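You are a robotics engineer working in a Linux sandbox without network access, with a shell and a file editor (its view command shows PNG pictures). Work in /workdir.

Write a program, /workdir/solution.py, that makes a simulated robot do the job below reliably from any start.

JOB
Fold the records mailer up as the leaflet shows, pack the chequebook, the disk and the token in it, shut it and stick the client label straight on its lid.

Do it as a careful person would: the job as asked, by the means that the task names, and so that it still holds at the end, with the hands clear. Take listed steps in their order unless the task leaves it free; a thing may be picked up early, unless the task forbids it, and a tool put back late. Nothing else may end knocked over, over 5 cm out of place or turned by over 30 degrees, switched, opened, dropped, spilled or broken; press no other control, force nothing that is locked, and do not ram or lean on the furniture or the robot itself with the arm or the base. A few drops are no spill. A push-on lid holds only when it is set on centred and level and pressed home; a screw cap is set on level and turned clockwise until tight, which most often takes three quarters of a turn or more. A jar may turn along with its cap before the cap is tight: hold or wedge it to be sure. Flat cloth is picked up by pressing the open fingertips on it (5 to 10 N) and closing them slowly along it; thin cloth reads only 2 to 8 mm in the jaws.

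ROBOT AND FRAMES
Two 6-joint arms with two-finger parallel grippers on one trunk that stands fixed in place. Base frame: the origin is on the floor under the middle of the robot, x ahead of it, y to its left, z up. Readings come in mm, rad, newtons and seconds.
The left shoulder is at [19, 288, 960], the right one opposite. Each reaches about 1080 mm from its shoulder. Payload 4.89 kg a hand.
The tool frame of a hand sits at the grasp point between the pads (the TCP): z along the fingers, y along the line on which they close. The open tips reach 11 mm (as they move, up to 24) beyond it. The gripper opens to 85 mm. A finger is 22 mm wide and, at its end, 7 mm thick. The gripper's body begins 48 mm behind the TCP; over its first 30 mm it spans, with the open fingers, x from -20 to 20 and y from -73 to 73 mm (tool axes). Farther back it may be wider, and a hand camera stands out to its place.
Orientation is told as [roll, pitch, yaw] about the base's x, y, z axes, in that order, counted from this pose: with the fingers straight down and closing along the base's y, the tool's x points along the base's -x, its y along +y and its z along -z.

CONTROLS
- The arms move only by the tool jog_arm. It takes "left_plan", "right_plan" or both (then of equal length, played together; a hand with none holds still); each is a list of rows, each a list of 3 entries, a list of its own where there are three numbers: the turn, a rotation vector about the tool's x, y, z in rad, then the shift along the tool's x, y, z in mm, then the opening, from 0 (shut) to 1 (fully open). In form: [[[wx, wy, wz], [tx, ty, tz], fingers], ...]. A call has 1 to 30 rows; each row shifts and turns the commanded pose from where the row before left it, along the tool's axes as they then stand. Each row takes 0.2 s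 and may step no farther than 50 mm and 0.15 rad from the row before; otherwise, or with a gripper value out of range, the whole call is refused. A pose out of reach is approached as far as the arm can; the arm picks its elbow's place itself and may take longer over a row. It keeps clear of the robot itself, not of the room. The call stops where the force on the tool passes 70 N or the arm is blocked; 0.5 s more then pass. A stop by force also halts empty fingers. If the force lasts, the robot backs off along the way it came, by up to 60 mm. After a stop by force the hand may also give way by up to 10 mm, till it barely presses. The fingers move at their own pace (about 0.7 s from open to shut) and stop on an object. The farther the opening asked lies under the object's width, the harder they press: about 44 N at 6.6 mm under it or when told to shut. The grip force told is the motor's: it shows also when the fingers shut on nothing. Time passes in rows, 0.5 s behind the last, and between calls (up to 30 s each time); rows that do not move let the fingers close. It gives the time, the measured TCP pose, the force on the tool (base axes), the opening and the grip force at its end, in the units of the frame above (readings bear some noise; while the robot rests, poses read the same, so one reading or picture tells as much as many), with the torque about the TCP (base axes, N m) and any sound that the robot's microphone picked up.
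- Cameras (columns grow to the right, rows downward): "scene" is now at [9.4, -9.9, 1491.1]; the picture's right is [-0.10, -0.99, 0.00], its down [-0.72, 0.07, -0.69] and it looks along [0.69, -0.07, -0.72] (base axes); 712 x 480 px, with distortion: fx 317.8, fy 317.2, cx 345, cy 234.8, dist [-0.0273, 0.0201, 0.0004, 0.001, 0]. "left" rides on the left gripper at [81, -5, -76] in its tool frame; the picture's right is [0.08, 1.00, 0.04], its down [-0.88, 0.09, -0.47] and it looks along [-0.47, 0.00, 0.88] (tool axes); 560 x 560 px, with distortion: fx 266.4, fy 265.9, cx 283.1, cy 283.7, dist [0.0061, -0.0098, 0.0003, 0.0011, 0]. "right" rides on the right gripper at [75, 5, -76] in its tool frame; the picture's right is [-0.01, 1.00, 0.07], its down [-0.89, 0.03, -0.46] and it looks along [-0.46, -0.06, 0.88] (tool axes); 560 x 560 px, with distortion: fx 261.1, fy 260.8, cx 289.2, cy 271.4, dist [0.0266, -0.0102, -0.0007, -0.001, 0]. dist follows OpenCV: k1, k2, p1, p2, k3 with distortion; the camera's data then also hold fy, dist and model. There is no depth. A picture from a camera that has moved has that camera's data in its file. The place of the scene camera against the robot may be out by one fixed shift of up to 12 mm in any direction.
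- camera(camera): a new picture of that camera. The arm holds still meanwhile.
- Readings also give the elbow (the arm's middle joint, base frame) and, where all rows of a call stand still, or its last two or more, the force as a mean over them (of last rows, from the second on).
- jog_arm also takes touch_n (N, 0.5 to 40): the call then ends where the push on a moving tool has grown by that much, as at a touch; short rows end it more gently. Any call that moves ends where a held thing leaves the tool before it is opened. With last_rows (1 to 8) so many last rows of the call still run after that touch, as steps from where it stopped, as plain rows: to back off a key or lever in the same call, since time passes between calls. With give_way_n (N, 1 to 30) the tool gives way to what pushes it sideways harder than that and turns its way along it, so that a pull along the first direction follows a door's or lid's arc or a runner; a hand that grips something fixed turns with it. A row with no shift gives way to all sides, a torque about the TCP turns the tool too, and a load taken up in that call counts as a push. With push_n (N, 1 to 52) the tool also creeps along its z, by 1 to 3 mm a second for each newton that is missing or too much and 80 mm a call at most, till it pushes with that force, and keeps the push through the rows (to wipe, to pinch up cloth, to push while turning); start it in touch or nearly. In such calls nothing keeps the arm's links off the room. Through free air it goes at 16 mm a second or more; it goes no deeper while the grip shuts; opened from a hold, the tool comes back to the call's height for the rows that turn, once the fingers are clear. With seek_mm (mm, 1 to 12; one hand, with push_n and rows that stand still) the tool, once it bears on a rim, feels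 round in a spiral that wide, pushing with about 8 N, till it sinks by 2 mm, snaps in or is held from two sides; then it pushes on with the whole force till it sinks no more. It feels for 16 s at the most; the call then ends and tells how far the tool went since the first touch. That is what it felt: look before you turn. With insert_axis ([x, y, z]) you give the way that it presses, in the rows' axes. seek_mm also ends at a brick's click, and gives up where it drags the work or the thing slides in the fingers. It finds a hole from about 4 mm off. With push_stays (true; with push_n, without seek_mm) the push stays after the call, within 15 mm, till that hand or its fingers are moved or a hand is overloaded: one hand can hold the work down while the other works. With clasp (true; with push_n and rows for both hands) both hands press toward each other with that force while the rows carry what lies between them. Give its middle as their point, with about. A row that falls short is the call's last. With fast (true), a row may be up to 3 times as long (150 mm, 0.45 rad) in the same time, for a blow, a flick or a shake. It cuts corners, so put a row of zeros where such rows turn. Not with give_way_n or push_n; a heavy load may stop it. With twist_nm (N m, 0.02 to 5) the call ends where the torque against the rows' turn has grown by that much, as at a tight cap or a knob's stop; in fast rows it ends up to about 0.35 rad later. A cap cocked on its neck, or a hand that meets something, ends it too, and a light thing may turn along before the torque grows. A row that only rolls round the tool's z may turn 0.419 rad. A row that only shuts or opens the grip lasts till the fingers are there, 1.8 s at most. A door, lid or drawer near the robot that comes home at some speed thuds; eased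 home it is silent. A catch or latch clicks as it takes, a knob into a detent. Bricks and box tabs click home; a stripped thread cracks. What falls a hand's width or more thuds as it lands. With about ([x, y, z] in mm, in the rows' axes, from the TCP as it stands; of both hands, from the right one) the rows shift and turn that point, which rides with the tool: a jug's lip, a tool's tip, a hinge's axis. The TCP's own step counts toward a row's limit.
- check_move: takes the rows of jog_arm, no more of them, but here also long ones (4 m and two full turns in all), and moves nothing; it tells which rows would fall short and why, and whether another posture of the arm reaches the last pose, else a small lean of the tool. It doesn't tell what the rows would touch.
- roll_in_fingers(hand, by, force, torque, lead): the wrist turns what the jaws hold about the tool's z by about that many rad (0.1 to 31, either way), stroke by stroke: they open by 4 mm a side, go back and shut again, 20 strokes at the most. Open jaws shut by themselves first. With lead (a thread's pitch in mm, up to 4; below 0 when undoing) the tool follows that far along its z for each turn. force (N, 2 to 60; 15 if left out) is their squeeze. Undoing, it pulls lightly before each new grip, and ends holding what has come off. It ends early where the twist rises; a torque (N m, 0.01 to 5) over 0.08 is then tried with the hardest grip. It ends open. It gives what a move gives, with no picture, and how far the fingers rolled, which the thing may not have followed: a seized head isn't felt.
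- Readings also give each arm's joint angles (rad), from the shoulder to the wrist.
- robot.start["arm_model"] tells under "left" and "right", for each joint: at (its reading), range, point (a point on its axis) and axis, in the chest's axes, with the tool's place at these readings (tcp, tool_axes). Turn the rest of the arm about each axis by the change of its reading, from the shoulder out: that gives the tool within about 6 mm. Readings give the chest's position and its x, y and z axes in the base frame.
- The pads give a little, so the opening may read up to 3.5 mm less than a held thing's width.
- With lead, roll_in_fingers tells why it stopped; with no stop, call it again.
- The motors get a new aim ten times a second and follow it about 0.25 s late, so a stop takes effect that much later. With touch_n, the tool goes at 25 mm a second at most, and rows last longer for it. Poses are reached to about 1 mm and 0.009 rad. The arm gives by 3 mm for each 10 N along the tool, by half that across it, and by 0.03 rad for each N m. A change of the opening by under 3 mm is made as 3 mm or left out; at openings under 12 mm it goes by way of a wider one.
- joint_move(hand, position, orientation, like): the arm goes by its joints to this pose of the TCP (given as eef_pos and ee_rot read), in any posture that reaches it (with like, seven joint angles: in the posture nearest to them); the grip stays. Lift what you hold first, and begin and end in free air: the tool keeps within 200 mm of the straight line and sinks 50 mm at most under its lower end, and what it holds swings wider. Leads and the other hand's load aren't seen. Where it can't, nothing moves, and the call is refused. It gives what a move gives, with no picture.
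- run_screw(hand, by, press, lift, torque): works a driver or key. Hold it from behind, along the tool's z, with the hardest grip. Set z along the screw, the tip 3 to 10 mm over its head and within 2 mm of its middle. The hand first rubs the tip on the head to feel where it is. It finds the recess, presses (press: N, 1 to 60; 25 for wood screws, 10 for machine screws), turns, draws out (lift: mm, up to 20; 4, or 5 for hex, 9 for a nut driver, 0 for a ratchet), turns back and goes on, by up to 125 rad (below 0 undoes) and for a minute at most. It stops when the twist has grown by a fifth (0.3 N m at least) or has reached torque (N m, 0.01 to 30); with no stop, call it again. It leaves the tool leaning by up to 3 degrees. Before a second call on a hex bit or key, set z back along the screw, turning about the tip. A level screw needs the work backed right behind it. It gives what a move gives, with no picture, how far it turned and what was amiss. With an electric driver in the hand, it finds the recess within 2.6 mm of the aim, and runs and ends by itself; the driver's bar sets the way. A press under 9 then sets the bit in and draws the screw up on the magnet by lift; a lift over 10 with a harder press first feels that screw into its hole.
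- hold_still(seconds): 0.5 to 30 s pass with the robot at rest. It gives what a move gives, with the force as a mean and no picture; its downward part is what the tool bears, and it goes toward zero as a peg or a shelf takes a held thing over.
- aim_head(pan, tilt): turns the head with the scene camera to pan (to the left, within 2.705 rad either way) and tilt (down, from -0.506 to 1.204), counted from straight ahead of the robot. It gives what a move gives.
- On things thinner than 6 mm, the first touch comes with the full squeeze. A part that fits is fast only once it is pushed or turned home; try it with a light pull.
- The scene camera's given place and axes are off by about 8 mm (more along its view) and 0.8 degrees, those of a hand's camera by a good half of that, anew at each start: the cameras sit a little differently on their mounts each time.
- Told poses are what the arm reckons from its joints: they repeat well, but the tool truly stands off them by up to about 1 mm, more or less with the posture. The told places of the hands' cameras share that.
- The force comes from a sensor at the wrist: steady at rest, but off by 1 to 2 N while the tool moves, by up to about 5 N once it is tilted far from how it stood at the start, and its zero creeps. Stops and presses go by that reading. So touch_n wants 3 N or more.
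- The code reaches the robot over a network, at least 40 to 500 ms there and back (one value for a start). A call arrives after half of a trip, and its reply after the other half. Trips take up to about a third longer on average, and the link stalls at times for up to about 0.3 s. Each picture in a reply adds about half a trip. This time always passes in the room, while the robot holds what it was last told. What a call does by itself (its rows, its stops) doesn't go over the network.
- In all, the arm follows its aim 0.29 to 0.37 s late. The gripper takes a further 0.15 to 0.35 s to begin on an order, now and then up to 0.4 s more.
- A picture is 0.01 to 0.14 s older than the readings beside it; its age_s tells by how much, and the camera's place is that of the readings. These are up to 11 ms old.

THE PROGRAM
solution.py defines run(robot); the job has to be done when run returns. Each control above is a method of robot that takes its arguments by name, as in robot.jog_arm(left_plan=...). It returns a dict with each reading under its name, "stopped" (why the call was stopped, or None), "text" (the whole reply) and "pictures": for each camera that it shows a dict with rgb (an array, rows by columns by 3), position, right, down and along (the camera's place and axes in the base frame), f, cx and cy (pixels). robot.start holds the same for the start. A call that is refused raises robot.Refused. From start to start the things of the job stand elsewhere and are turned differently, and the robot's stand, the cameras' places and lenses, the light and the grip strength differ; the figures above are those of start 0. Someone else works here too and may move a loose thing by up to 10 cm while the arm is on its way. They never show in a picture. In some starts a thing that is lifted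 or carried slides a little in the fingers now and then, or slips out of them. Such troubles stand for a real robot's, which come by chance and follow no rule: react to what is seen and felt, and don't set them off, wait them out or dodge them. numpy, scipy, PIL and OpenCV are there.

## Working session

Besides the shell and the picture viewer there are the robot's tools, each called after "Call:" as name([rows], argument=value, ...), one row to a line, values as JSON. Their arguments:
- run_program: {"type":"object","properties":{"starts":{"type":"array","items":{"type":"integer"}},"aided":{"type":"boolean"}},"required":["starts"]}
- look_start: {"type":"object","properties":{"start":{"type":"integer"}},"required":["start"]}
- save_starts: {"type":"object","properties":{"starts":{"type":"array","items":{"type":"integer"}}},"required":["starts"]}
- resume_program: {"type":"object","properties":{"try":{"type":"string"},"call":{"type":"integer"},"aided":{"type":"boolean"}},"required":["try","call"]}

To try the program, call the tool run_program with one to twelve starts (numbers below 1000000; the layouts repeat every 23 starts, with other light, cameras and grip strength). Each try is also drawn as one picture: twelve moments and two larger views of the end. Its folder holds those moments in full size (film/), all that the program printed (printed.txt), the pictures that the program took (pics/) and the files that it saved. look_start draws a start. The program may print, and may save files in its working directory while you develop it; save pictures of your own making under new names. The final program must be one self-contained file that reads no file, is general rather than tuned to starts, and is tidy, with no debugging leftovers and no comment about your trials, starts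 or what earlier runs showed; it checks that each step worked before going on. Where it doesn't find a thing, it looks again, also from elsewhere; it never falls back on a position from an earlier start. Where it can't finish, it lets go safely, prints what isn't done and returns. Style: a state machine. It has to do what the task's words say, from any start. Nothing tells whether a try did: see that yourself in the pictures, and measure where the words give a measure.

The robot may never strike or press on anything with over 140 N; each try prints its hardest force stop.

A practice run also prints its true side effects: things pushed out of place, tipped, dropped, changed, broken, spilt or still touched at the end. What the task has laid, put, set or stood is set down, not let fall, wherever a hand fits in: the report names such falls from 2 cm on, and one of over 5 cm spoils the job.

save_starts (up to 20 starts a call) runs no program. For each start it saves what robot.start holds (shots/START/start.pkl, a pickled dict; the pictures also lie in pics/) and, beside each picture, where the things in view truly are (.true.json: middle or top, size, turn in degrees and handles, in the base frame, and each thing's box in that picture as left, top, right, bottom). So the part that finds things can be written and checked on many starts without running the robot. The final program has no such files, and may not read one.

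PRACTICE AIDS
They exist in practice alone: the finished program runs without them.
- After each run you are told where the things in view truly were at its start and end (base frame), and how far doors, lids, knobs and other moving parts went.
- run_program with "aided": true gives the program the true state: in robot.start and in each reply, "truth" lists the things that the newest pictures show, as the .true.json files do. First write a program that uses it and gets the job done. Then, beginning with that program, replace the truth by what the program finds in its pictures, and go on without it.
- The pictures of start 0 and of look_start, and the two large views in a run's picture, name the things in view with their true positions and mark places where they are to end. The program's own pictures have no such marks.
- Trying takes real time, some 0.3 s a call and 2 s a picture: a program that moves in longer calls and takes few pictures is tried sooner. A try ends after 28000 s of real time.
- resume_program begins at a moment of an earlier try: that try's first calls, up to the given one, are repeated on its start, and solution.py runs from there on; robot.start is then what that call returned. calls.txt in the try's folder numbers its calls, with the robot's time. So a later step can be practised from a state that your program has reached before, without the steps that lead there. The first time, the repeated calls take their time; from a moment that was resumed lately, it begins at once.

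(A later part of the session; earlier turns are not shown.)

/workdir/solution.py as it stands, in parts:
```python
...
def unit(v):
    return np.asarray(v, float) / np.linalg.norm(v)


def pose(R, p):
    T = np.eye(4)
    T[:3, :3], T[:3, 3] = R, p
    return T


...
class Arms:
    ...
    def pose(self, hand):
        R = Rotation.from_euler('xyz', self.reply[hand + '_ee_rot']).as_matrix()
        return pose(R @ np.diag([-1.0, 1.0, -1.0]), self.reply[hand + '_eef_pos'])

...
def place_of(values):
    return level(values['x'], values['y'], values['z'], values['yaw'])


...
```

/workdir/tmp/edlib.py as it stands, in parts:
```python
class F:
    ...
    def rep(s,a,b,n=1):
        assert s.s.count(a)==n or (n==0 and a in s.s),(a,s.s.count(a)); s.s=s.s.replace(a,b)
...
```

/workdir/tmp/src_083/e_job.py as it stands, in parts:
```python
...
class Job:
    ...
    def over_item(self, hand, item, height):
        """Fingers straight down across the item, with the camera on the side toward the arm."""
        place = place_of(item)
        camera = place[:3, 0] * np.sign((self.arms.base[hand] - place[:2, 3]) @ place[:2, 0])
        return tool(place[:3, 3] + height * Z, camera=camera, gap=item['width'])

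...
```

```bash
cd /workdir && sed -n 420,860p src/e_job.py
```

```text
        """The upper finger behind the inner wall."""
        point, normal = self.side_point(s, folds, radius)
        edge = 7 if normal @ (-s * cos(lean), 0, sin(lean)) < 0 else 0
        return tool(point, (s * lean, 0), -Y, gap, (0, s * (gap / 2 + edge)))

    def fold_right_ears(self):
        self.fold_ears('right')
        self.stand_by('right')
        self.stroke('left', [self.on_front_wall('left', WALL_REST)])
        self.arms.grip('left', 25)
        self.stand_by('left')
        self.look({'right front ear': 88, 'right back ear': 88, 'back wall': 70})
        return 'fold_left_ears'

    def fold_left_ears(self):
        self.fold_ears('left')
        self.stand_by('left')
        seen = self.look({'left front ear': 88, 'left back ear': 88, 'back wall': 66, 'front wall': 80}).values
        self.folds['back wall'] = seen['back wall']
        return 'square_walls'

    def square_walls(self):
        """Pinch the left back ear and turn it down to the floor, which stands the back wall upright."""
        arms = self.arms

        def on_ear(wall):
            return turn(X, wall - 90, (0, 59, 1.5)) @ turn(Z, -7, (-87.5, 59, 0)) @ tool((-87.5, 32, 28), (0, -20), -Y, 3)

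        def resistance():
            lever = arms.pose('left')[:3, 3] - apply(self.box, (0, 59, 1.5))
            return -(arms.moment('left') + np.cross(lever, arms.force('left')) / 1000) @ self.box[:3, 0]
        sagged = np.clip(self.folds['back wall'], 62, 74)
        self.reach('left', shift(0, 0, 55) @ on_ear(sagged), 38, height=150)
        require(not self.stroke('left', [on_ear(sagged)], step=5, touch_n=8), 'the fingers have not got round the ear')
        self.pinch('left', 'left back ear')
        self.stroke('right', [self.on_front_wall('right', 90)])
        arms.grip('right', 25)
        felt = []
        for wall in np.arange(sagged + 5, 110, 3):
            self.stroke('left', [on_ear(wall)])
            felt.append(resistance())
            if felt[-1] > np.median(felt) + 0.35:
                break
        self.stroke('left', [shift(0, 0, -3) @ on_ear(wall - 4)])
        require(self.look({'back wall': 90, 'front wall': 88}).values['back wall'] > 82, 'the back wall does not stand upright')
        return 'roll_right_wall'

    def raise_flat_side(self, hand):
        """Tip the box to get under its side, stand that up and lay it over the ears."""
        s, holder = SIDE[hand], OTHER[hand]
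        held = inv(self.box) @ self.arms.pose(holder)
        self.stroke(holder, [turn(Y, -s * 8, (-s * 91, 0, 0)) @ held])
        under = [tool((s * x, 0, z), (s * 48, 0), -Y) for x, z in ((255, 9), (226, 9), (222, 20))]
        self.reach(hand, under[0])
        self.stroke(hand, under)
        self.stroke(holder, [shift(0, 0, -3) @ held])
        if not self.locked:
            self.look(side_folds(hand, (11, 6, 5)))
        way = []
        for a, gap in [(16, 0), (24, 0)] + [(34, gap) for gap in range(0, 81, 8)] + [(a, 80) for a in range(42, 91, 8)]:
            way += [gap, self.side_push(s, (a, 9, 9), np.interp(a, (34, 90), (54, 56)), np.interp(a, (50, 90), (48, 36)), gap)]
        self.stroke(hand, way)
        self.folds.update(side_folds(hand, SIDE_REST))
        self.stroke(hand, [self.side_push(s, (90, a, 9), 56 - a / 20, 36, 80) for a in range(21, 82, 12)], step=10)

    def raise_creased_side(self, hand):
        """Stand a side that has sprung open up again, and open the jaws over its top."""
        s = SIDE[hand]

        def finger(x, z, gap=0):
            return tool((s * x, 0, z), (s * 48, 0), -Y, gap, (0, -s * gap / 2))
        self.reach(hand, finger(195, 9))
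        self.stroke(hand, [finger(160, 9), finger(138, 30), finger(118, 56)], step=10)
        self.stroke(hand, [w for gap in range(0, 81, 5) for w in (gap, finger(118, 56, gap))])

    def roll_over(self, hand):
        """Bring a side between the jaws, and shut them on it so that it doubles over the ears."""
        s = SIDE[hand]
        if self.folds[f'{hand} wall top'] < SIDE_REST[1]:
            self.raise_flat_side(hand)
        else:
            self.raise_creased_side(hand)
        way = []
        for a in range(3, 85, 3):
            top = np.interp(a, (20, 65), (90, 58))
            dx, _, dz = self.side_point(s, (90, top, 90 + a - top), 52 - a / 20)[0] - (s * 92.5, 0, 27)
            way += self.round_wall(s, np.hypot(dx, dz), np.degrees(np.arctan(-dz / dx)))
        self.arms.clicks = 0
        self.stroke(hand, way + self.round_wall(s, 13.5), rest=2)
        self.free_tabs(hand)

    def round_wall(self, s, gap, lean=0):
        """Opening and pose with the outer fingertip on the outer wall."""
        return [gap, tool((s * 92.5, 0, 25), (lean, 0), -Y, gap, (0, -s * gap / 2))]

    def free_tabs(self, hand):
        """Squeeze the wall flat. Rock the jaws up where its tabs drag on the base, and down where its end props them open."""
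        s = SIDE[hand]
        for _ in range(7):
            self.stroke(hand, [0, self.round_wall(s, self.arms.opening(hand) - 2)[1]], rest=3)
            gap = self.arms.opening(hand)
            if gap < 11.5:
                self.stroke(hand, self.round_wall(s, 13.5), rest=2)
                return
            self.stroke(hand, [self.round_wall(s, gap, s * np.interp(gap, (8, 15, 31, 35), (0, 9, 9, -16)))[1]], rest=2)
        raise Trouble(f'the {hand} inner wall does not come down')

    def press_tabs_home(self, hand):
        """The other hand presses on the rolled wall while the jaws round it bring the tabs to their slots."""
        s, other, arms = SIDE[hand], OTHER[hand], self.arms

        def presser(x, y, z):
            return touching((s * x, y, z), Z, (-s * 48, -31), (s * 0.63, -0.73, 0.27))
        self.reach(other, presser(10, -60, 100))
        self.stroke(other, [presser(50, -52, 88), presser(88, -45, 80)])
        unloaded = arms.force(other)[2]
        arms.feel_down(other, 16)
        resting = arms.pose(other)
        for force, squeeze in ((36, 0), (44, 8), (50, 0), (52, 6), (55, 0), (55, 9)):
            self.stroke(hand, [squeeze, self.round_wall(s, 10)[1]], rest=3)
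            require(arms.opening(hand) > 7.5, f'the {hand} wall is not doubled in the jaws')
            for _ in range(2):
                arms.nudge(other, np.clip((arms.force(other)[2] - unloaded - force) / ARM_STIFFNESS, -16, 0) * Z, step=4)
            clicked = arms.clicks >= 2
            self.stroke(hand, [13, self.round_wall(s, 11)[1]], rest=3)
            if clicked:
                break
            arms.stroke(other, [resting], step=6)
        self.stroke(hand, [8, self.round_wall(s, 10)[1]], rest=1)
        arms.nudge(other, 36 * Z)
        self.reach(other, presser(10, -60, 100), height=0)
        if arms.clicks < 2:
            self.hold_base(other, (-s * 30, -10), (-s * 16, 0), -s * X)    # or the wall upsets the box as it springs open
            arms.grip(hand, 70)
            raise Trouble(f'the tabs of the {hand} wall have not clicked home')
        rolled = {'front wall': 90, 'back wall': 90, f'{hand} front ear': 90, f'{hand} back ear': 90, **side_folds(hand, (90, 86, 94))}
        self.folds.update(rolled)
        self.locked.update(rolled)

    def roll_right_wall(self):
        self.roll_over('right')
        return 'lock_right_wall'

    def lock_right_wall(self):
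        self.arms.nudge('left', 4 * Z)
        self.arms.grip('left', 25)
        self.press_tabs_home('right')
        return 'roll_left_wall'

    def take_right_wall(self):
        self.reach('right', shift(12, 0, 0) @ self.round_wall(1, 34)[1], 34)
        self.stroke('right', [0, self.round_wall(1, 10)[1]], rest=2)
        require(7.5 < self.arms.opening('right') < 13, 'the right wall is not in the jaws')
        return 'roll_left_wall'

    def roll_left_wall(self):
        self.roll_over('left')
        return 'lock_left_wall'

    def lock_left_wall(self):
        self.arms.grip('right', 25)
        self.press_tabs_home('left')
        self.arms.grip('left', 25)
        self.stand_by('right')
        return 'seat_walls'

    def hold_wall(self, hand, x=87, y=-15, force=24):
        """Hold the box down with the fingertips' edge across the top of a side wall."""
        s = SIDE[hand]
        self.reach(hand, touching((s * x, y, 77), Z, (s * 26.6, -40.9), (s * 0.87, 0.5, 0)))
        self.arms.press(hand, force)

    def seat_walls(self):
        for hand in HANDS:
            self.hold_wall(hand, 85, 0, 40)
            self.stand_by(hand)
        return 'fold_wings'

    def fold_wing(self, hand):
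        """Crease a wing while the other hand pinches the far corner of the lid."""
        s, holder, lid = SIDE[hand], OTHER[hand], lid_frame(LID_REST)
        corner = lid @ tool((-s * 56, 0, 101), (-s * 38, 0), -s * X, 3)
        off_corner = corner @ shift(0, 0, -65)

        def push(angle):
            wing = lid @ turn(Z, -s * angle, (s * 79.3, 0, 0))
            lean = (s * 45, np.interp(angle, (0, 150), (10, -12)))
            return touching(apply(wing, (s * 123, 1.5, 66)), wing[:3, 1], lean, s * X)
        self.reach(holder, off_corner, 60, 0)
        self.stroke(holder, [corner])
        self.pinch(holder, 'lid')
        self.reach(hand, shift(s * 50, 0, 0) @ push(-15), height=0)
        self.stroke(hand, [push(a) for a in range(-15, 166, 15)], rest=2)
        self.stroke(hand, [push(a) for a in (135, 105, 70)] + [shift(s * 50, 0, 0) @ push(70)])
        self.arms.grip(holder, 30)
        self.stroke(holder, [off_corner])
        self.stand_by(holder)
        self.stand_by(hand)

    def fold_wings(self):
        self.look()
        for hand in HANDS:
            if not self.folds[hand + ' wing']:
                self.fold_wing(hand)
                self.look({hand + ' wing': 85})
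        return 'fold_tuck_flap'

    def fold_tuck_flap(self):
        hand = self.nearer_hand()
        s = SIDE[hand]

        def on_flap(lid, flap, off=0):
            return flap_frame(lid, flap) @ tool((s * 15, 0, 42), (s * 20, 0), s * X, 3) @ shift(0, 0, -off)
        self.hold_wall(OTHER[hand])
        self.reach(hand, on_flap(LID_REST, 0, 45), 70, 290)
        self.stroke(hand, [on_flap(LID_REST, 0)])
        self.pinch(hand, 'tuck flap')
        self.stroke(hand, [on_flap(np.interp(a, (0, 130), (LID_REST, -55)), a) for a in range(10, 131, 10)], rest=1)
        self.stroke(hand, [on_flap(-45, 110), on_flap(-35, 90), on_flap(-26, 70)])
        self.arms.grip(hand, 40)
        self.stroke(hand, [on_flap(-26, 70, 60)])
        self.stand_by(hand)
        self.stand_by(OTHER[hand])
        self.look({'lid': -25, 'tuck flap': 67})
        self.to_do.remove('fold the mailer')
        return 'pack'

    # ---- packing and shutting

    def item_in_hand(self, hand, name):
        tips = self.arms.tips(hand)
        return self.eyes.item(self.eyes.shot(hand), name, level(*tips - 1.5 * Z, yaw_of(self.arms.pose(hand))), (180, 140))

    def put_in(self, hand, name, floor):
        """Carry the item low to the box, lift it over the front wall and set it on what lies there."""
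        arms = self.arms

        def holding(y, height):
            return self.box @ tool((0, y, height), camera=-Y, gap=arms.opening(hand))
        if (inv(self.box) @ arms.pose(hand))[1, 3] < -125:
            self.over(hand, holding(-135, 26), 47, step=CARRY_STEP)
        for _ in range(3):
            self.over(hand, holding(0, 84), 104, step=CARRY_STEP)
            item = self.item_in_hand(hand, name)
            if item:
                arms.nudge(hand, (self.box - place_of(item))[:3, 3] * (1, 1, 0))
            if arms.feel_down(hand, 90 - floor) and apply(inv(self.box), arms.tips(hand))[2] < floor + 14:
                arms.release(hand, 9)
                return
        self.over(hand, holding(-150, 26), 104, step=CARRY_STEP)
        raise Trouble(f'the {name} does not go down into the mailer')

    def lies_inside(self, hand, name, floor):
        for lean in (0, 18 * SIDE[hand]):
            self.reach(hand, tool((0, -10, 30), (lean, 0), -Y, 85) @ shift(0, 0, -100), 85)
            item = self.eyes.item(self.eyes.shot(hand), name, self.box @ shift(0, 0, floor), (240, 200))
            if item and (np.abs((inv(self.box) @ place_of(item))[:2, 3]) < (70, 45)).all():
                return True
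        return False

    def pack(self):
        hand = self.nearer_hand()
        self.stand_clear(OTHER[hand])
        for count, name in enumerate(ITEMS):
            floor = 3 + 16 * count
            if f'pack the {name}' not in self.to_do:
                continue
            if not (self.failures['pack'] and self.lies_inside(hand, name, floor)):
                self.find_items(hand, [name])
                self.pick(hand, name)
                self.put_in(hand, name, floor)
                require(self.lies_inside(hand, name, floor), f'the {name} is not seen in the mailer')
            self.to_do.remove(f'pack the {name}')
        self.stand_by(hand)
        self.stand_by(OTHER[hand])
        return 'shut_lid'

    def lid_angle(self, folds=()):
        fit = self.look(folds)
        return max(range(-26, 91, 2), key=lambda lid: fit.cover({**fit.values, 'lid': lid}))

    def shut_lid(self):
        """One finger leads the tuck flap in behind the front wall, and the other takes the lid down."""
        hand, arms = self.nearer_hand(), self.arms
        s = SIDE[hand]

        def astride(lid, lift=0):
            flap = np.interp(lid, (-26, -15, 10, 40, 66, 72), (70, 85, 105, 116, 119, 104))
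            edge = 7 * (lid + flap < 90)
            on_flap = apply(flap_frame(lid, flap), (0, 1.5 + lift, 31 + edge))
            _, dy, dz = apply(lid_frame(lid), (0, 1.5, 54)) - on_flap
            lean, gap = max(0, np.degrees(np.arctan2(dz, dy))), max(52, np.hypot(dy, max(0, dz)))
            return gap, tool(on_flap, (0, -lean), s * X, gap, (0, s * (gap / 2 + edge)))

        def on_lid(lid):
            return 85, tool(apply(lid_frame(lid), (0, 1.5, 54)), (0, np.interp(lid, (72, 91), (-10, 3))), s * X, 85, (0, -s * 42.5))
        start = np.clip(self.lid_angle() - 6, -26, 56)
        gap, over_flap = astride(start, 25)
        self.reach(hand, over_flap, gap, 270)
        self.hold_wall(OTHER[hand], 94, -28)
        self.stroke(hand, [w for lid in range(start, 61, 2) for w in astride(lid)])
        self.stroke(hand, [w for lid in range(62, 73, 2) for w in astride(lid)])
        self.stroke(hand, [w for lid in range(73, 82, 2) for w in on_lid(lid)], step=4)
        self.stroke(hand, [w for lid in range(83, 92, 2) for w in on_lid(lid)], step=4)
        self.reach(hand, tool((0, -42, 95), camera=s * X), 0, 125)
        self.stroke(hand, [tool((0, -42, 71), camera=s * X)], step=5, rest=1)
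        self.stand_by(hand)
        self.stand_by(OTHER[hand])
        require(self.lid_angle({'lid': 90, 'tuck flap': 88}) > 83, 'the lid has not stayed down')
        self.to_do.remove('shut the mailer')
        return 'fetch_label'

    # ---- labelling

    def find_label(self):
        """Its place on the dispenser, from two views by the right hand."""
        self.stand_clear('right')
        near, shots = dict(values_of(self.eyes.dispenser()), droop=0), []
        for view in LABEL_VIEWS:
            shots.append(self.view('right', apply(place_of(near), (0, -20, 0)), *view))
            found = len(shots) > 1 and self.eyes.label(shots[-2:], LABEL_FREE_END, near, 90, z=5)
            if found:
                return place_of(found)
        raise Trouble('there is no label on the dispenser')

    def fetch_label(self):
        """Pinch the label's free end, aslant where the arm would not reach otherwise, and peel it off upward."""
        hand, arms = 'right', self.arms
        label = self.find_label()
        for self.slant in range(0, 41, 5):
            pinch = label @ label_pinch(LABEL_PINCH, self.slant)
            if np.linalg.norm(apply(pinch, WRIST)[:2] - arms.base[hand]) < WRIST_REACH:
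                break
        self.over(hand, shift(*label[:3, 1] * -40) @ pinch, 140, 30)
        require(not arms.stroke(hand, [pinch], step=5, touch_n=8), 'the fingers have met the dispenser')
        require(arms.grip(hand, 0) < 1.5, 'the fingers have shut on more than the label')
        arms.nudge(hand, 60 * Z, step=4)
        return 'stick_label'

    def label_offset(self):
        """How the label sits in the fingers, off where it should; the left hand's camera looks at it."""
        meant = self.arms.pose('right') @ inv(label_pinch(LABEL_PINCH, self.slant))
        for lean, distance in (((-28, -3), 115), ((-34, 10), 140)):
            self.reach('left', LABEL_PLACE @ tool((0, 15, 33), lean, -Y) @ shift(0, 0, -distance), 85, 200)
            found = self.eyes.label([self.eyes.shot('left')], LABEL, dict(values_of(meant), droop=33), 30, droop=5, z=1)
            if found:
                return inv(place_of(found)) @ place_of(values_of(meant))
        raise Trouble('the label is not in the fingers')

    def stick_label(self):
        """Lay the label on the lid, far end first; the left hand pins it while the right lets go."""
        arms, lowest = self.arms, 6 + 5 * sin(self.slant)
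        offset = np.eye(4)

        def holding(height, gap=0):
            return LABEL_PLACE @ offset @ label_pinch((0, 40 - np.sqrt(65.5 ** 2 - height ** 2), height), self.slant, gap)
        self.reach('right', shift(0, 0, 12) @ holding(36), 0, 150)
        offset = self.label_offset()
        self.stroke('right', [holding(h) for h in np.linspace(36, lowest, 6)], step=4)
        self.reach('left', LABEL_PLACE @ touching((0, 22, 8), Z, (-35, 10), -X))
        arms.press('left', 8)
        self.stroke('right', [14, holding(lowest, 14)], rest=2)
        arms.nudge('right', self.box[:3, 1] * -34, step=3)
        self.stand_by('left')
        self.stand_by('right')
        return 'press_label'

    def label_on_lid(self):
        """The label's place in the mailer's frame."""
        self.reach('right', tool((10, 20, 190), camera=-Y), 85)
        found = self.eyes.label([self.eyes.shot('right')], LABEL, dict(values_of(self.box @ LABEL_PLACE), droop=0), 50)
        require(found, 'the label is not on the lid')
        return inv(self.box) @ place_of(found)

    def press_label(self):
        label = self.label_on_lid()
        for y in (30, 10, -10, -30):
            self.reach('right', label @ tool((0, y, 8), camera=-Y, gap=30), 30, 100)
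            self.arms.feel_down('right', 16, 5)
            self.arms.nudge('right', -3 * Z, step=2, rest=1)
        require(abs(yaw_of(self.label_on_lid())) < 6, 'the label is not straight')
        self.stand_by('right')
        require(self.lid_angle() > 83, 'the lid has not stayed down')
        self.to_do.remove('stick the label on')
        return 'done'

    # ---- after a mishap

    def let_go(self):
        """Free the hand that was at work first, while the other may still hold the mailer."""
        for hand, step in product((self.arms.last_moved, OTHER[self.arms.last_moved]), (self.free_hand, self.stand_by)):
            with suppress(Trouble, self.robot.Refused):
                step(hand)

    def free_hand(self, hand):
        """Set down what it carries, open its jaws and draw it back along its fingers."""
        arms = self.arms
        arms.aim[hand] = arms.pose(hand)
        if hand in arms.carrying:
            self.set_down(hand)
        elif 1 < arms.opening(hand) < 50:
            arms.release(hand, 18 if arms.opening(hand) > 24 else 55)
        if arms.tips(hand)[2] < self.box[2, 3] + 260:
            arms.travel(hand, [arms.pose(hand) @ shift(0, 0, -60)], 10)

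    def find_mailer(self):
        """See where the mailer stands now; while there is folding to do, slide it back by its front wall."""
        if self.failures['find_mailer'] % 2:
            for hand in HANDS:
                self.stand_by(hand, 35)
        wall, hand = self.look().values['front wall'], self.nearer_hand()
        distance, angle = apart(self.box, self.work_place())
        if 'fold the mailer' in self.to_do and wall > 60 and (distance > 30 or angle > 0.17):
            self.reach(hand, self.on_front_wall(hand, wall), 30)
            self.pinch(hand, 'front wall')
            self.box = self.work_place()
            self.stroke(hand, [self.on_front_wall(hand, wall)], step=8, rad=0.05)
            self.arms.grip(hand, 25)
            self.stand_by(hand)
            self.look()
        return self.resume

    def run(self, state='find_blank'):
        while state != 'done':
            try:
                state = getattr(self, state)()
            except (Trouble, self.robot.Refused) as trouble:
                print(f'{state}: {trouble}')
                self.failures[state] += 1
                if self.box is not None:
                    self.let_go()
                if self.failures[state] >= ATTEMPTS:
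                    print('Not done:', ', '.join(self.to_do))
                    return
                if state != 'find_mailer':
                    self.resume = RETRY_FROM.get(state, state)
                state = 'find_mailer' if self.folds['back wall'] > 45 else self.resume


def run(robot):
    Job(robot).run()
```

```bash
cd /workdir && cat src/a_geom.py src/b_arms.py
```

```text
"""Fold the records mailer, pack it, shut it and label it."""
import re
from collections import Counter
from contextlib import suppress
from copy import copy
from itertools import product

import cv2
import numpy as np
from scipy.ndimage import gaussian_filter
from scipy.spatial.transform import Rotation

HANDS = ('left', 'right')
CAMERAS = ('scene', *HANDS)
SIDE = {'left': -1, 'right': 1}
OTHER = {'left': 'right', 'right': 'left'}
X, Y, Z = np.eye(3)
inv = np.linalg.inv


class Trouble(Exception):
    """A step has not worked."""


def require(condition, otherwise):
    if not condition:
        raise Trouble(otherwise)


# ---------------------------------------------------------------- geometry (mm, degrees)

def sin(a):
    return np.sin(np.radians(a))


def cos(a):
    return np.cos(np.radians(a))


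def unit(v):
    return np.asarray(v, float) / np.linalg.norm(v)


def pose(R, p):
    T = np.eye(4)
    T[:3, :3], T[:3, 3] = R, p
    return T


def shift(x, y, z):
    return pose(np.eye(3), (x, y, z))


def turn(axis, angle, about=(0, 0, 0)):
    R = Rotation.from_rotvec(unit(axis) * np.radians(angle)).as_matrix()
    return pose(R, np.asarray(about) - R @ about)


def level(x, y, z, yaw):
    return shift(x, y, z) @ turn(Z, yaw)


def yaw_of(T):
    return np.degrees(np.arctan2(T[1, 0], T[0, 0]))


def apply(T, points):
    return np.asarray(points, float) @ T[:3, :3].T + T[:3, 3]


def twist(A, B):
    return Rotation.from_matrix(A[:3, :3].T @ B[:3, :3]).as_rotvec()


def blend(A, B, s):
    R = A[:3, :3] @ Rotation.from_rotvec(twist(A, B) * s).as_matrix()
    return pose(R, A[:3, 3] + s * (B[:3, 3] - A[:3, 3]))


def apart(A, B):
    """Distance in mm and angle in rad between two poses."""
    return np.linalg.norm(A[:3, 3] - B[:3, 3]), np.linalg.norm(twist(A, B))


def tip_reach(gap):
    """How far the fingertips stand beyond the TCP at this opening."""
    return 23.8 - 0.9425 * (56.96 - np.sqrt(57.15 ** 2 - (gap / 2 - 4.93) ** 2))


def tool(point, lean=(0, 0), camera=-X, gap=0, at=(0, 0)):
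    """TCP pose that puts the place `at` of the fingertips' end on `point`.

    The wrist leans by `lean` toward +x and +y; the hand's camera faces `camera`.
    """
    z = -unit([*np.tan(np.radians(lean)), 1])
    x = unit(camera - z * (np.asarray(camera) @ z))
    R = np.column_stack([x, np.cross(z, x), z])
    return pose(R, np.asarray(point, float) - R @ (*at, tip_reach(gap)))


def touching(point, normal, lean, camera):
    """TCP pose in which the shut fingertips touch a face with this outward normal."""
    R = tool(point, lean, camera)[:3, :3]
    stand_off = np.abs(normal @ R[:, :2]) @ (11, 7)
    return tool(np.asarray(point) + normal * stand_off, lean, camera)


# ---------------------------------------------------------------- the arms

ARM_STIFFNESS = 2.5        # N for each mm that a hand is held off its aim
WRIST = (0, 0, -242)       # in the tool's frame
WRIST_REACH = 860          # from the arm's base, at desk height


class Arms:
    """Moves the hands through poses given in the base frame."""

    def __init__(self, robot):
        self.robot = robot
        self.reply = robot.start
        self.gap = {h: min(85.0, robot.start[h + '_finger_gap']) for h in HANDS}
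        self.aim = {h: self.pose(h) for h in HANDS}
        self.pressing, self.carrying = set(), set()
        self.last_moved = HANDS[0]
        self.clicks = 0
        model, chest = robot.start['arm_model'], robot.start['chest position']
        self.base = {h: np.add(model[h]['point'][0], chest)[:2] for h in HANDS}

    def pose(self, hand):
        R = Rotation.from_euler('xyz', self.reply[hand + '_ee_rot']).as_matrix()
        return pose(R @ np.diag([-1.0, 1.0, -1.0]), self.reply[hand + '_eef_pos'])

    def tips(self, hand):
        return apply(self.pose(hand), (0, 0, tip_reach(self.opening(hand))))

    def force(self, hand):
        return np.array(self.reply[hand + '_contact_force'])

    def moment(self, hand):
        return np.array(self.reply[hand + '_moment'])

    def opening(self, hand):
        return self.reply[hand + '_finger_gap']

    def stroke(self, hand, way, step=20, rad=0.14, rest=0, **options):
        """Go on from the last aim through `way`: poses, and openings for the rows after them."""
        self.pressing.discard(hand)
        self.last_moved = hand
        rows, last = [], self.aim[hand]
        for goal in way:
            if np.ndim(goal) == 0:
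                self.gap[hand] = float(goal)
                continue
            n = max(1, int(np.ceil(max(np.divide(apart(last, goal), (step, rad))))))
            rows += [(blend(last, goal, (i + 1) / n), self.gap[hand]) for i in range(n)]
            last = goal
        rows += [(last, self.gap[hand])] * rest
        while rows:
            plan = []
            for goal, gap in rows[:30]:
                move = inv(self.aim[hand]) @ goal
                plan.append([twist(self.aim[hand], goal).round(6).tolist(), move[:3, 3].round(4).tolist(), gap / 85])
                self.aim[hand] = goal
            self.reply = self.robot.jog_arm(**{hand + '_plan': plan}, **options)
            stop = self.reply['stopped']
            self.clicks += ''.join(re.findall('heard:.*', self.reply['text'])).count('click')
            self.aim[OTHER[hand]] = self.pose(OTHER[hand])
            if stop or 'push_n' in options:
                self.aim[hand] = self.pose(hand)
            if not stop:
                rows = rows[30:]
            elif 'left the tool' in stop and hand not in self.carrying:
                left_over = [w for goal, gap in rows[int(re.search(r'row (\d+)', stop)[1]) - 1:] for w in (gap, goal)]
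                return self.stroke(hand, left_over, 49, 0.149, **options)
            elif 'left the tool' in stop:
                self.carrying.discard(hand)
                raise Trouble(f'the {hand} hand lost what it held')
            elif 'touch_n' in options:
                return True
            else:
                raise Trouble(stop)
        return False

    def travel(self, hand, way, step=45):
        """Move through free air."""
        if hand in self.pressing:
            self.nudge(hand, 22 * Z)
        self.aim[hand] = self.pose(hand)
        before, goal = [self.aim[hand], *(w for w in way if np.ndim(w))][-2:]
        length = apart(before, goal)[0]
        easing = [blend(goal, before, d / length) for d in (40, 18, 6) if d < length]
        self.stroke(hand, way[:-1] + easing + [goal], step)
        if apart(self.aim[hand], self.pose(hand))[0] > 2:
            goal, self.aim[hand] = self.aim[hand], self.pose(hand)
            self.stroke(hand, [goal], step)
        if apart(self.aim[hand], self.pose(hand))[0] > 8:
            raise Trouble(f'the {hand} hand fell short of its place')

    def nudge(self, hand, by, **options):
        return self.stroke(hand, [shift(*by) @ self.aim[hand]], **options)

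    def grip(self, hand, gap):
        self.stroke(hand, [gap], rest=2)
        return self.opening(hand)

    def release(self, hand, by):
        self.carrying.discard(hand)
        self.grip(hand, min(85, self.opening(hand) + by))

    def feel_down(self, hand, depth, force=3.5, step=3):
        """Lower the hand till it touches; tells whether it did."""
        return self.nudge(hand, -depth * Z, step=step, touch_n=force)

    def press(self, hand, force):
        """Press straight down from just over a surface, till this hand is moved again."""
        options = dict(push_n=force, insert_axis=(-self.aim[hand][2, :3]).tolist(), push_stays=True)
        unloaded = self.force(hand)
        self.stroke(hand, [], rest=8, **options)
        drag = (self.force(hand) - unloaded) * (1, 1, 0)
        if np.linalg.norm(drag) > 3:
            self.nudge(hand, drag / ARM_STIFFNESS, step=2, rest=3, **options)
        self.pressing.add(hand)
```

```bash
cd /workdir && cat > tmp/ed.py <<'EOF'
from edlib import *
with F('src/e_job.py') as f:
    f.rep('''        """Fingers straight down across the item, with the camera on the side toward the arm."""
        place = place_of(item)
        camera = place[:3, 0] * np.sign((self.arms.base[hand] - place[:2, 3]) @ place[:2, 0])
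''', '''        """Fingers straight down across the item, with the camera toward the arm or, in doubt, where it is now."""
        place = place_of(item)
        side = unit(self.arms.base[hand] - place[:2, 3]) + 0.3 * self.arms.pose(hand)[:2, 0]
        camera = place[:3, 0] * np.sign(side @ place[:2, 0])
''')
EOF
PYTHONPATH=tmp python3 tmp/ed.py && timeout 550 python3 dev/dry.py 2>&1 | tail -40; python3 dev/mk.py final=1 && python3 dev/lint.py; wc solution.py
```

```text
stretch left square_walls:11 1 starts; worst 0.49@1
stretch left fold_wing:10<fold_wings:4 2 starts; worst 0.42@1 0.42@16
stretch left fold_wing:11<fold_wings:4 2 starts; worst 0.45@1 0.46@16
stretch left fold_wing:17<fold_wings:4 2 starts; worst 0.42@1 0.42@16
limit2 right stand_by:3<stick_label:15 3 starts; worst 0.14@7 0.14@21 0.19@4
limit2 right clear_space:8 2 starts; worst 0.14@22 0.15@7
limit2 right set_down:1<clear_space:9 2 starts; worst 0.14@22 0.15@7
limit2 right pick:5<clear_space:7 2 starts; worst 0.16@22 0.18@7
upper start_front_crease:5 2 starts; worst 133@22 139@7
upper start_front_crease:6 2 starts; worst 141@22 147@7
upper hold_base:1<start_front_crease:8 2 starts; worst 153@22 158@7
upper start_front_crease:10 2 starts; worst 162@7 164@22
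upper raise_back_wall:2 2 starts; worst 133@22 146@7
upper raise_back_wall:3 2 starts; worst 134@22 146@7
upper raise_back_wall:7 2 starts; worst 142@22 157@7
upper stand_by:3<raise_back_wall:8 2 starts; worst 149@22 163@7
upper raise_front_wall:3 2 starts; worst 162@7 164@22
leaflet left fold_ears:9<fold_left_ears:1 2 starts; worst 26@7 26@22
limit2 right pick:5<pack:9 2 starts; worst 0.17@22 0.19@7
limit2 right pick:13<pack:9 2 starts; worst 0.15@22 0.16@7
limit2 right pick:14<pack:9 2 starts; worst 0.13@22 0.14@7
limit2 right pick:18<pack:9 2 starts; worst 0.14@22 0.15@7
limit2 right put_in:7<pack:10 2 starts; worst 0.14@22 0.16@7
stretch right raise_back_wall:4 1 starts; worst 0.49@12
stretch right pick:5<clear_space:7 1 starts; worst 0.36@14
stretch right pick:13<clear_space:7 1 starts; worst 0.4@14
stretch right pick:14<clear_space:7 1 starts; worst 0.44@14
stretch right pick:18<clear_space:7 1 starts; worst 0.44@14
stretch right clear_space:8 1 starts; worst 0.42@14
upper stand_by:3<start_back_crease:11 1 starts; worst 150@22
leaflet left fold_wing:11<fold_wings:4 1 starts; worst 31@22
low right fetch_label:8 1 starts; worst 91@22
stretch right fetch_label:9 1 starts; worst 0.43@22
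low right fetch_label:9 1 starts; worst 89@22
stretch right fetch_label:11 1 starts; worst 0.44@22
low right fetch_label:11 1 starts; worst 93@22
low right stick_label:9 1 starts; worst 96@22
undefined {'trouble'}
unused []
lines 1544 longest 139
 1544  8833 75609 solution.py
```

Call:
run_program(starts=[122,123,124,125,126,127,128,129,130,131,132,137])

```text
start 122: the program ran to its end; ended at 759 s after 400 calls; force stops 0; side effects: none; picture: runs/084_start122/film.png
truly, at the start (base frame, mm): records mailer middle [803.0, -289.0, 750.0], turned -2.0 degrees; chequebook middle [459.0, -281.0, 756.0], turned -11.0 degrees; records mailer inside top [803.0, -285.0, 751.0], turned -2.0 degrees; disk middle [591.0, -112.0, 756.0], turned -25.0 degrees; token middle [528.0, -29.0, 756.0], turned 14.0 degrees; client label middle [1062.0, -185.0, 819.0], turned -8.0 degrees; mailer leaflet middle [852.0, 174.0, 877.0], turned -7.0 degrees; records mailer left front ear middle [686.0, -376.0, 750.0], turned to -0.0 degrees (shut 90.0, open 0.0); records mailer left lid wing middle [706.0, -99.0, 750.0], turned to 0.0 degrees (shut 90.0, open 0.0); records mailer left wall top middle [640.0, -282.0, 750.0], turned to -0.0 degrees (shut 90.0, open 0.0); records mailer left inner wall middle [603.0, -280.0, 750.0], turned to -0.0 degrees (shut 90.0, open 0.0); records mailer tuck flap middle [815.0, -16.0, 750.0], turned to -0.0 degrees (shut 90.0, open 0.0); records mailer left outer wall middle [678.0, -284.0, 750.0], turned to 0.0 degrees (shut 90.0, open 0.0); records mailer front wall middle [799.0, -382.0, 750.0], turned to 0.0 degrees (shut 90.0, open 0.0); records mailer lid middle [811.0, -104.0, 750.0], turned to -0.0 degrees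 (shut 90.0, open 0.0); records mailer left back ear middle [694.0, -192.0, 750.0], turned to 0.0 degrees (shut 90.0, open 0.0)
truly, at the end (base frame, mm): client label middle [583.0, -216.0, 818.0], turned -68.0 degrees; records mailer right wall top middle [605.0, -281.0, 819.0], turned to 92.8 degrees (shut 90.0, open 0.0); records mailer left wall top middle [538.0, -118.0, 819.0], turned to 94.1 degrees (shut 90.0, open 0.0); records mailer right lid wing middle [603.0, -273.0, 791.0], turned to 89.2 degrees (shut 90.0, open 0.0); records mailer left lid wing middle [543.0, -125.0, 791.0], turned to 88.9 degrees (shut 90.0, open 0.0); records mailer right outer wall middle [606.0, -284.0, 785.0], turned to 89.6 degrees (shut 90.0, open 0.0); records mailer left outer wall middle [537.0, -115.0, 785.0], turned to 89.6 degrees (shut 90.0, open 0.0); records mailer right inner wall middle [604.0, -277.0, 785.0], turned to 86.6 degrees (shut 90.0, open 0.0); records mailer left inner wall middle [540.0, -122.0, 784.0], turned to 85.5 degrees (shut 90.0, open 0.0); records mailer lid middle [572.0, -199.0, 817.0], turned to 91.5 degrees (shut 90.0, open 0.0); records mailer front wall middle [517.0, -222.0, 784.0], turned to 89.4 degrees (shut 90.0, open 0.0); records mailer tuck flap middle [520.0, -221.0, 783.0], turned to 88.1 degrees (shut 90.0, open 0.0); records mailer back wall middle [626.0, -177.0, 785.0], turned to 90.8 degrees (shut 90.0, open 0.0); blue desk pad middle [814.0, -197.0, 746.0], turned -8.0 degrees
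truly, parts that move: records mailer left front ear turns from 90 (shut) to 0 (open) degrees: -0 at the start, -76.8 to 168.1 on the way, 89.5 at the end; records mailer left lid wing turns from 90 (shut) to 0 (open) degrees: 0 at the start, 0 to 162.1 on the way, 88.9 at the end; records mailer left wall top turns from 90 (shut) to 0 (open) degrees: -0 at the start, -0 to 99.5 on the way, 94.1 at the end; records mailer left inner wall turns from 90 (shut) to 0 (open) degrees: -0 at the start, -0 to 111.5 on the way, 85.5 at the end; records mailer tuck flap turns from 90 (shut) to 0 (open) degrees: -0 at the start, -1.2 to 128.7 on the way, 88.1 at the end; records mailer left outer wall turns from 90 (shut) to 0 (open) degrees: 0 at the start, 0 to 90.4 on the way, 89.6 at the end; records mailer front wall turns from 90 (shut) to 0 (open) degrees: 0 at the start, 0 to 161.4 on the way, 89.4 at the end; records mailer lid turns from 90 (shut) to 0 (open) degrees: -0 at the start, -51 to 91.5 on the way, 91.5 at the end

start 123: the program ran to its end; ended at 813 s after 410 calls; force stops 0; side effects: none; picture: runs/084_start123/film.png
truly, at the start (base frame, mm): records mailer middle [743.0, -444.0, 747.0], turned -55.0 degrees; chequebook middle [744.0, -166.0, 753.0], turned -91.0 degrees; records mailer inside top [746.0, -442.0, 748.0], turned -55.0 degrees; disk middle [596.0, -110.0, 753.0], turned 7.0 degrees; token middle [731.0, -36.0, 753.0], turned 51.0 degrees; client label middle [1005.0, -536.0, 816.0], turned -48.0 degrees; records mailer left inner wall middle [628.0, -280.0, 747.0], turned to -0.0 degrees (shut 90.0, open 0.0); records mailer front wall middle [667.0, -498.0, 747.0], turned to 0.0 degrees (shut 90.0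, open 0.0); records mailer left front ear middle [602.0, -404.0, 747.0], turned to -0.0 degrees (shut 90.0, open 0.0); records mailer right front ear middle [733.0, -590.0, 747.0], turned to -0.0 degrees (shut 90.0, open 0.0); records mailer left wall top middle [649.0, -311.0, 747.0], turned to -0.0 degrees (shut 90.0, open 0.0); records mailer left back ear middle [753.0, -298.0, 747.0], turned to 0.0 degrees (shut 90.0, open 0.0); records mailer left outer wall middle [671.0, -342.0, 747.0], turned to 0.0 degrees (shut 90.0, open 0.0); records mailer left lid wing middle [835.0, -252.0, 747.0], turned to 0.0 degrees (shut 90.0, open 0.0)
truly, at the end (base frame, mm): client label middle [635.0, -246.0, 815.0], turned -91.0 degrees; records mailer right wall top middle [629.0, -315.0, 815.0], turned to 92.8 degrees (shut 90.0, open 0.0); records mailer left wall top middle [633.0, -140.0, 815.0], turned to 94.7 degrees (shut 90.0, open 0.0); records mailer right lid wing middle [630.0, -307.0, 788.0], turned to 89.1 degrees (shut 90.0, open 0.0); records mailer left lid wing middle [634.0, -147.0, 788.0], turned to 88.5 degrees (shut 90.0, open 0.0); records mailer right outer wall middle [629.0, -318.0, 781.0], turned to 89.6 degrees (shut 90.0, open 0.0); records mailer left outer wall middle [633.0, -136.0, 781.0], turned to 89.6 degrees (shut 90.0, open 0.0); records mailer right inner wall middle [629.0, -311.0, 781.0], turned to 86.6 degrees (shut 90.0, open 0.0); records mailer left inner wall middle [633.0, -143.0, 781.0], turned to 85.3 degrees (shut 90.0, open 0.0); records mailer lid middle [631.0, -227.0, 813.0], turned to 91.5 degrees (shut 90.0, open 0.0); records mailer front wall middle [572.0, -226.0, 781.0], turned to 89.4 degrees (shut 90.0, open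 0.0); records mailer tuck flap middle [575.0, -226.0, 780.0], turned to 88.1 degrees (shut 90.0, open 0.0); records mailer back wall middle [689.0, -229.0, 781.0], turned to 90.8 degrees (shut 90.0, open 0.0); blue desk pad middle [808.0, -384.0, 743.0], turned -48.0 degrees
truly, parts that move: records mailer left inner wall turns from 90 (shut) to 0 (open) degrees: -0 at the start, -0 to 114.7 on the way, 85.3 at the end; records mailer front wall turns from 90 (shut) to 0 (open) degrees: 0 at the start, 0 to 161 on the way, 89.4 at the end; records mailer left front ear turns from 90 (shut) to 0 (open) degrees: -0 at the start, -74.4 to 172 on the way, 89.5 at the end; records mailer right front ear turns from 90 (shut) to 0 (open) degrees: -0 at the start, -74.4 to 169.1 on the way, 89.5 at the end; records mailer left wall top turns from 90 (shut) to 0 (open) degrees: -0 at the start, -0 to 99.6 on the way, 94.7 at the end; records mailer left back ear turns from 90 (shut) to 0 (open) degrees: 0 at the start, -54.3 to 164.7 on the way, 89.5 at the end; records mailer left outer wall turns from 90 (shut) to 0 (open) degrees: 0 at the start, 0 to 90.4 on the way, 89.6 at the end; records mailer left lid wing turns from 90 (shut) to 0 (open) degrees: 0 at the start, 0 to 162.4 on the way, 88.5 at the end

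start 124: the program ran to its end; ended at 744 s after 390 calls; force stops 0; side effects: none; picture: runs/084_start124/film.png
truly, at the start (base frame, mm): records mailer middle [794.0, -229.0, 746.0], turned -36.0 degrees; chequebook middle [701.0, 14.0, 752.0], turned 147.0 degrees; records mailer inside top [796.0, -225.0, 748.0], turned -36.0 degrees; disk middle [567.0, 52.0, 753.0], turned 80.0 degrees; token middle [635.0, 130.0, 753.0], turned -137.0 degrees; client label middle [1068.0, -272.0, 816.0], turned -38.0 degrees; records mailer left front ear middle [647.0, -235.0, 746.0], turned to -0.0 degrees (shut 90.0, open 0.0); records mailer left wall top middle [662.0, -132.0, 746.0], turned to -0.0 degrees (shut 90.0, open 0.0); records mailer front wall middle [738.0, -304.0, 746.0], turned to 0.0 degrees (shut 90.0, open 0.0); records mailer left inner wall middle [632.0, -109.0, 746.0], turned to -0.0 degrees (shut 90.0, open 0.0); records mailer left outer wall middle [693.0, -154.0, 746.0], turned to 0.0 degrees (shut 90.0, open 0.0); records mailer left back ear middle [757.0, -87.0, 746.0], turned to 0.0 degrees (shut 90.0, open 0.0); records mailer right front ear middle [830.0, -370.0, 746.0], turned to -0.0 degrees (shut 90.0, open 0.0); records mailer left lid wing middle [819.0, -17.0, 746.0], turned to 0.0 degrees (shut 90.0, open 0.0); records mailer back wall middle [849.0, -153.0, 746.0], turned to -0.0 degrees (shut 90.0, open 0.0); blue desk pad middle [848.0, -156.0, 743.0], turned -38.0 degrees
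truly, at the end (base frame, mm): client label middle [653.0, -55.0, 815.0], turned -81.0 degrees; records mailer right wall top middle [659.0, -123.0, 815.0], turned to 93.0 degrees (shut 90.0, open 0.0); records mailer left wall top middle [632.0, 50.0, 815.0], turned to 94.1 degrees (shut 90.0, open 0.0); records mailer right lid wing middle [659.0, -115.0, 787.0], turned to 89.1 degrees (shut 90.0, open 0.0); records mailer right outer wall middle [660.0, -126.0, 781.0], turned to 89.6 degrees (shut 90.0, open 0.0); records mailer left lid wing middle [635.0, 43.0, 787.0], turned to 89.1 degrees (shut 90.0, open 0.0); records mailer right inner wall middle [659.0, -119.0, 781.0], turned to 86.4 degrees (shut 90.0, open 0.0); records mailer left outer wall middle [632.0, 54.0, 781.0], turned to 89.6 degrees (shut 90.0, open 0.0); records mailer left inner wall middle [633.0, 47.0, 781.0], turned to 85.3 degrees (shut 90.0, open 0.0); records mailer lid middle [646.0, -36.0, 813.0], turned to 91.5 degrees (shut 90.0, open 0.0); records mailer front wall middle [587.0, -45.0, 781.0], turned to 89.4 degrees (shut 90.0, open 0.0); records mailer tuck flap middle [590.0, -45.0, 780.0], turned to 88.1 degrees (shut 90.0, open 0.0); records mailer back wall middle [703.0, -27.0, 781.0], turned to 90.8 degrees (shut 90.0, open 0.0); blue desk pad middle [848.0, -156.0, 743.0], turned -38.0 degrees
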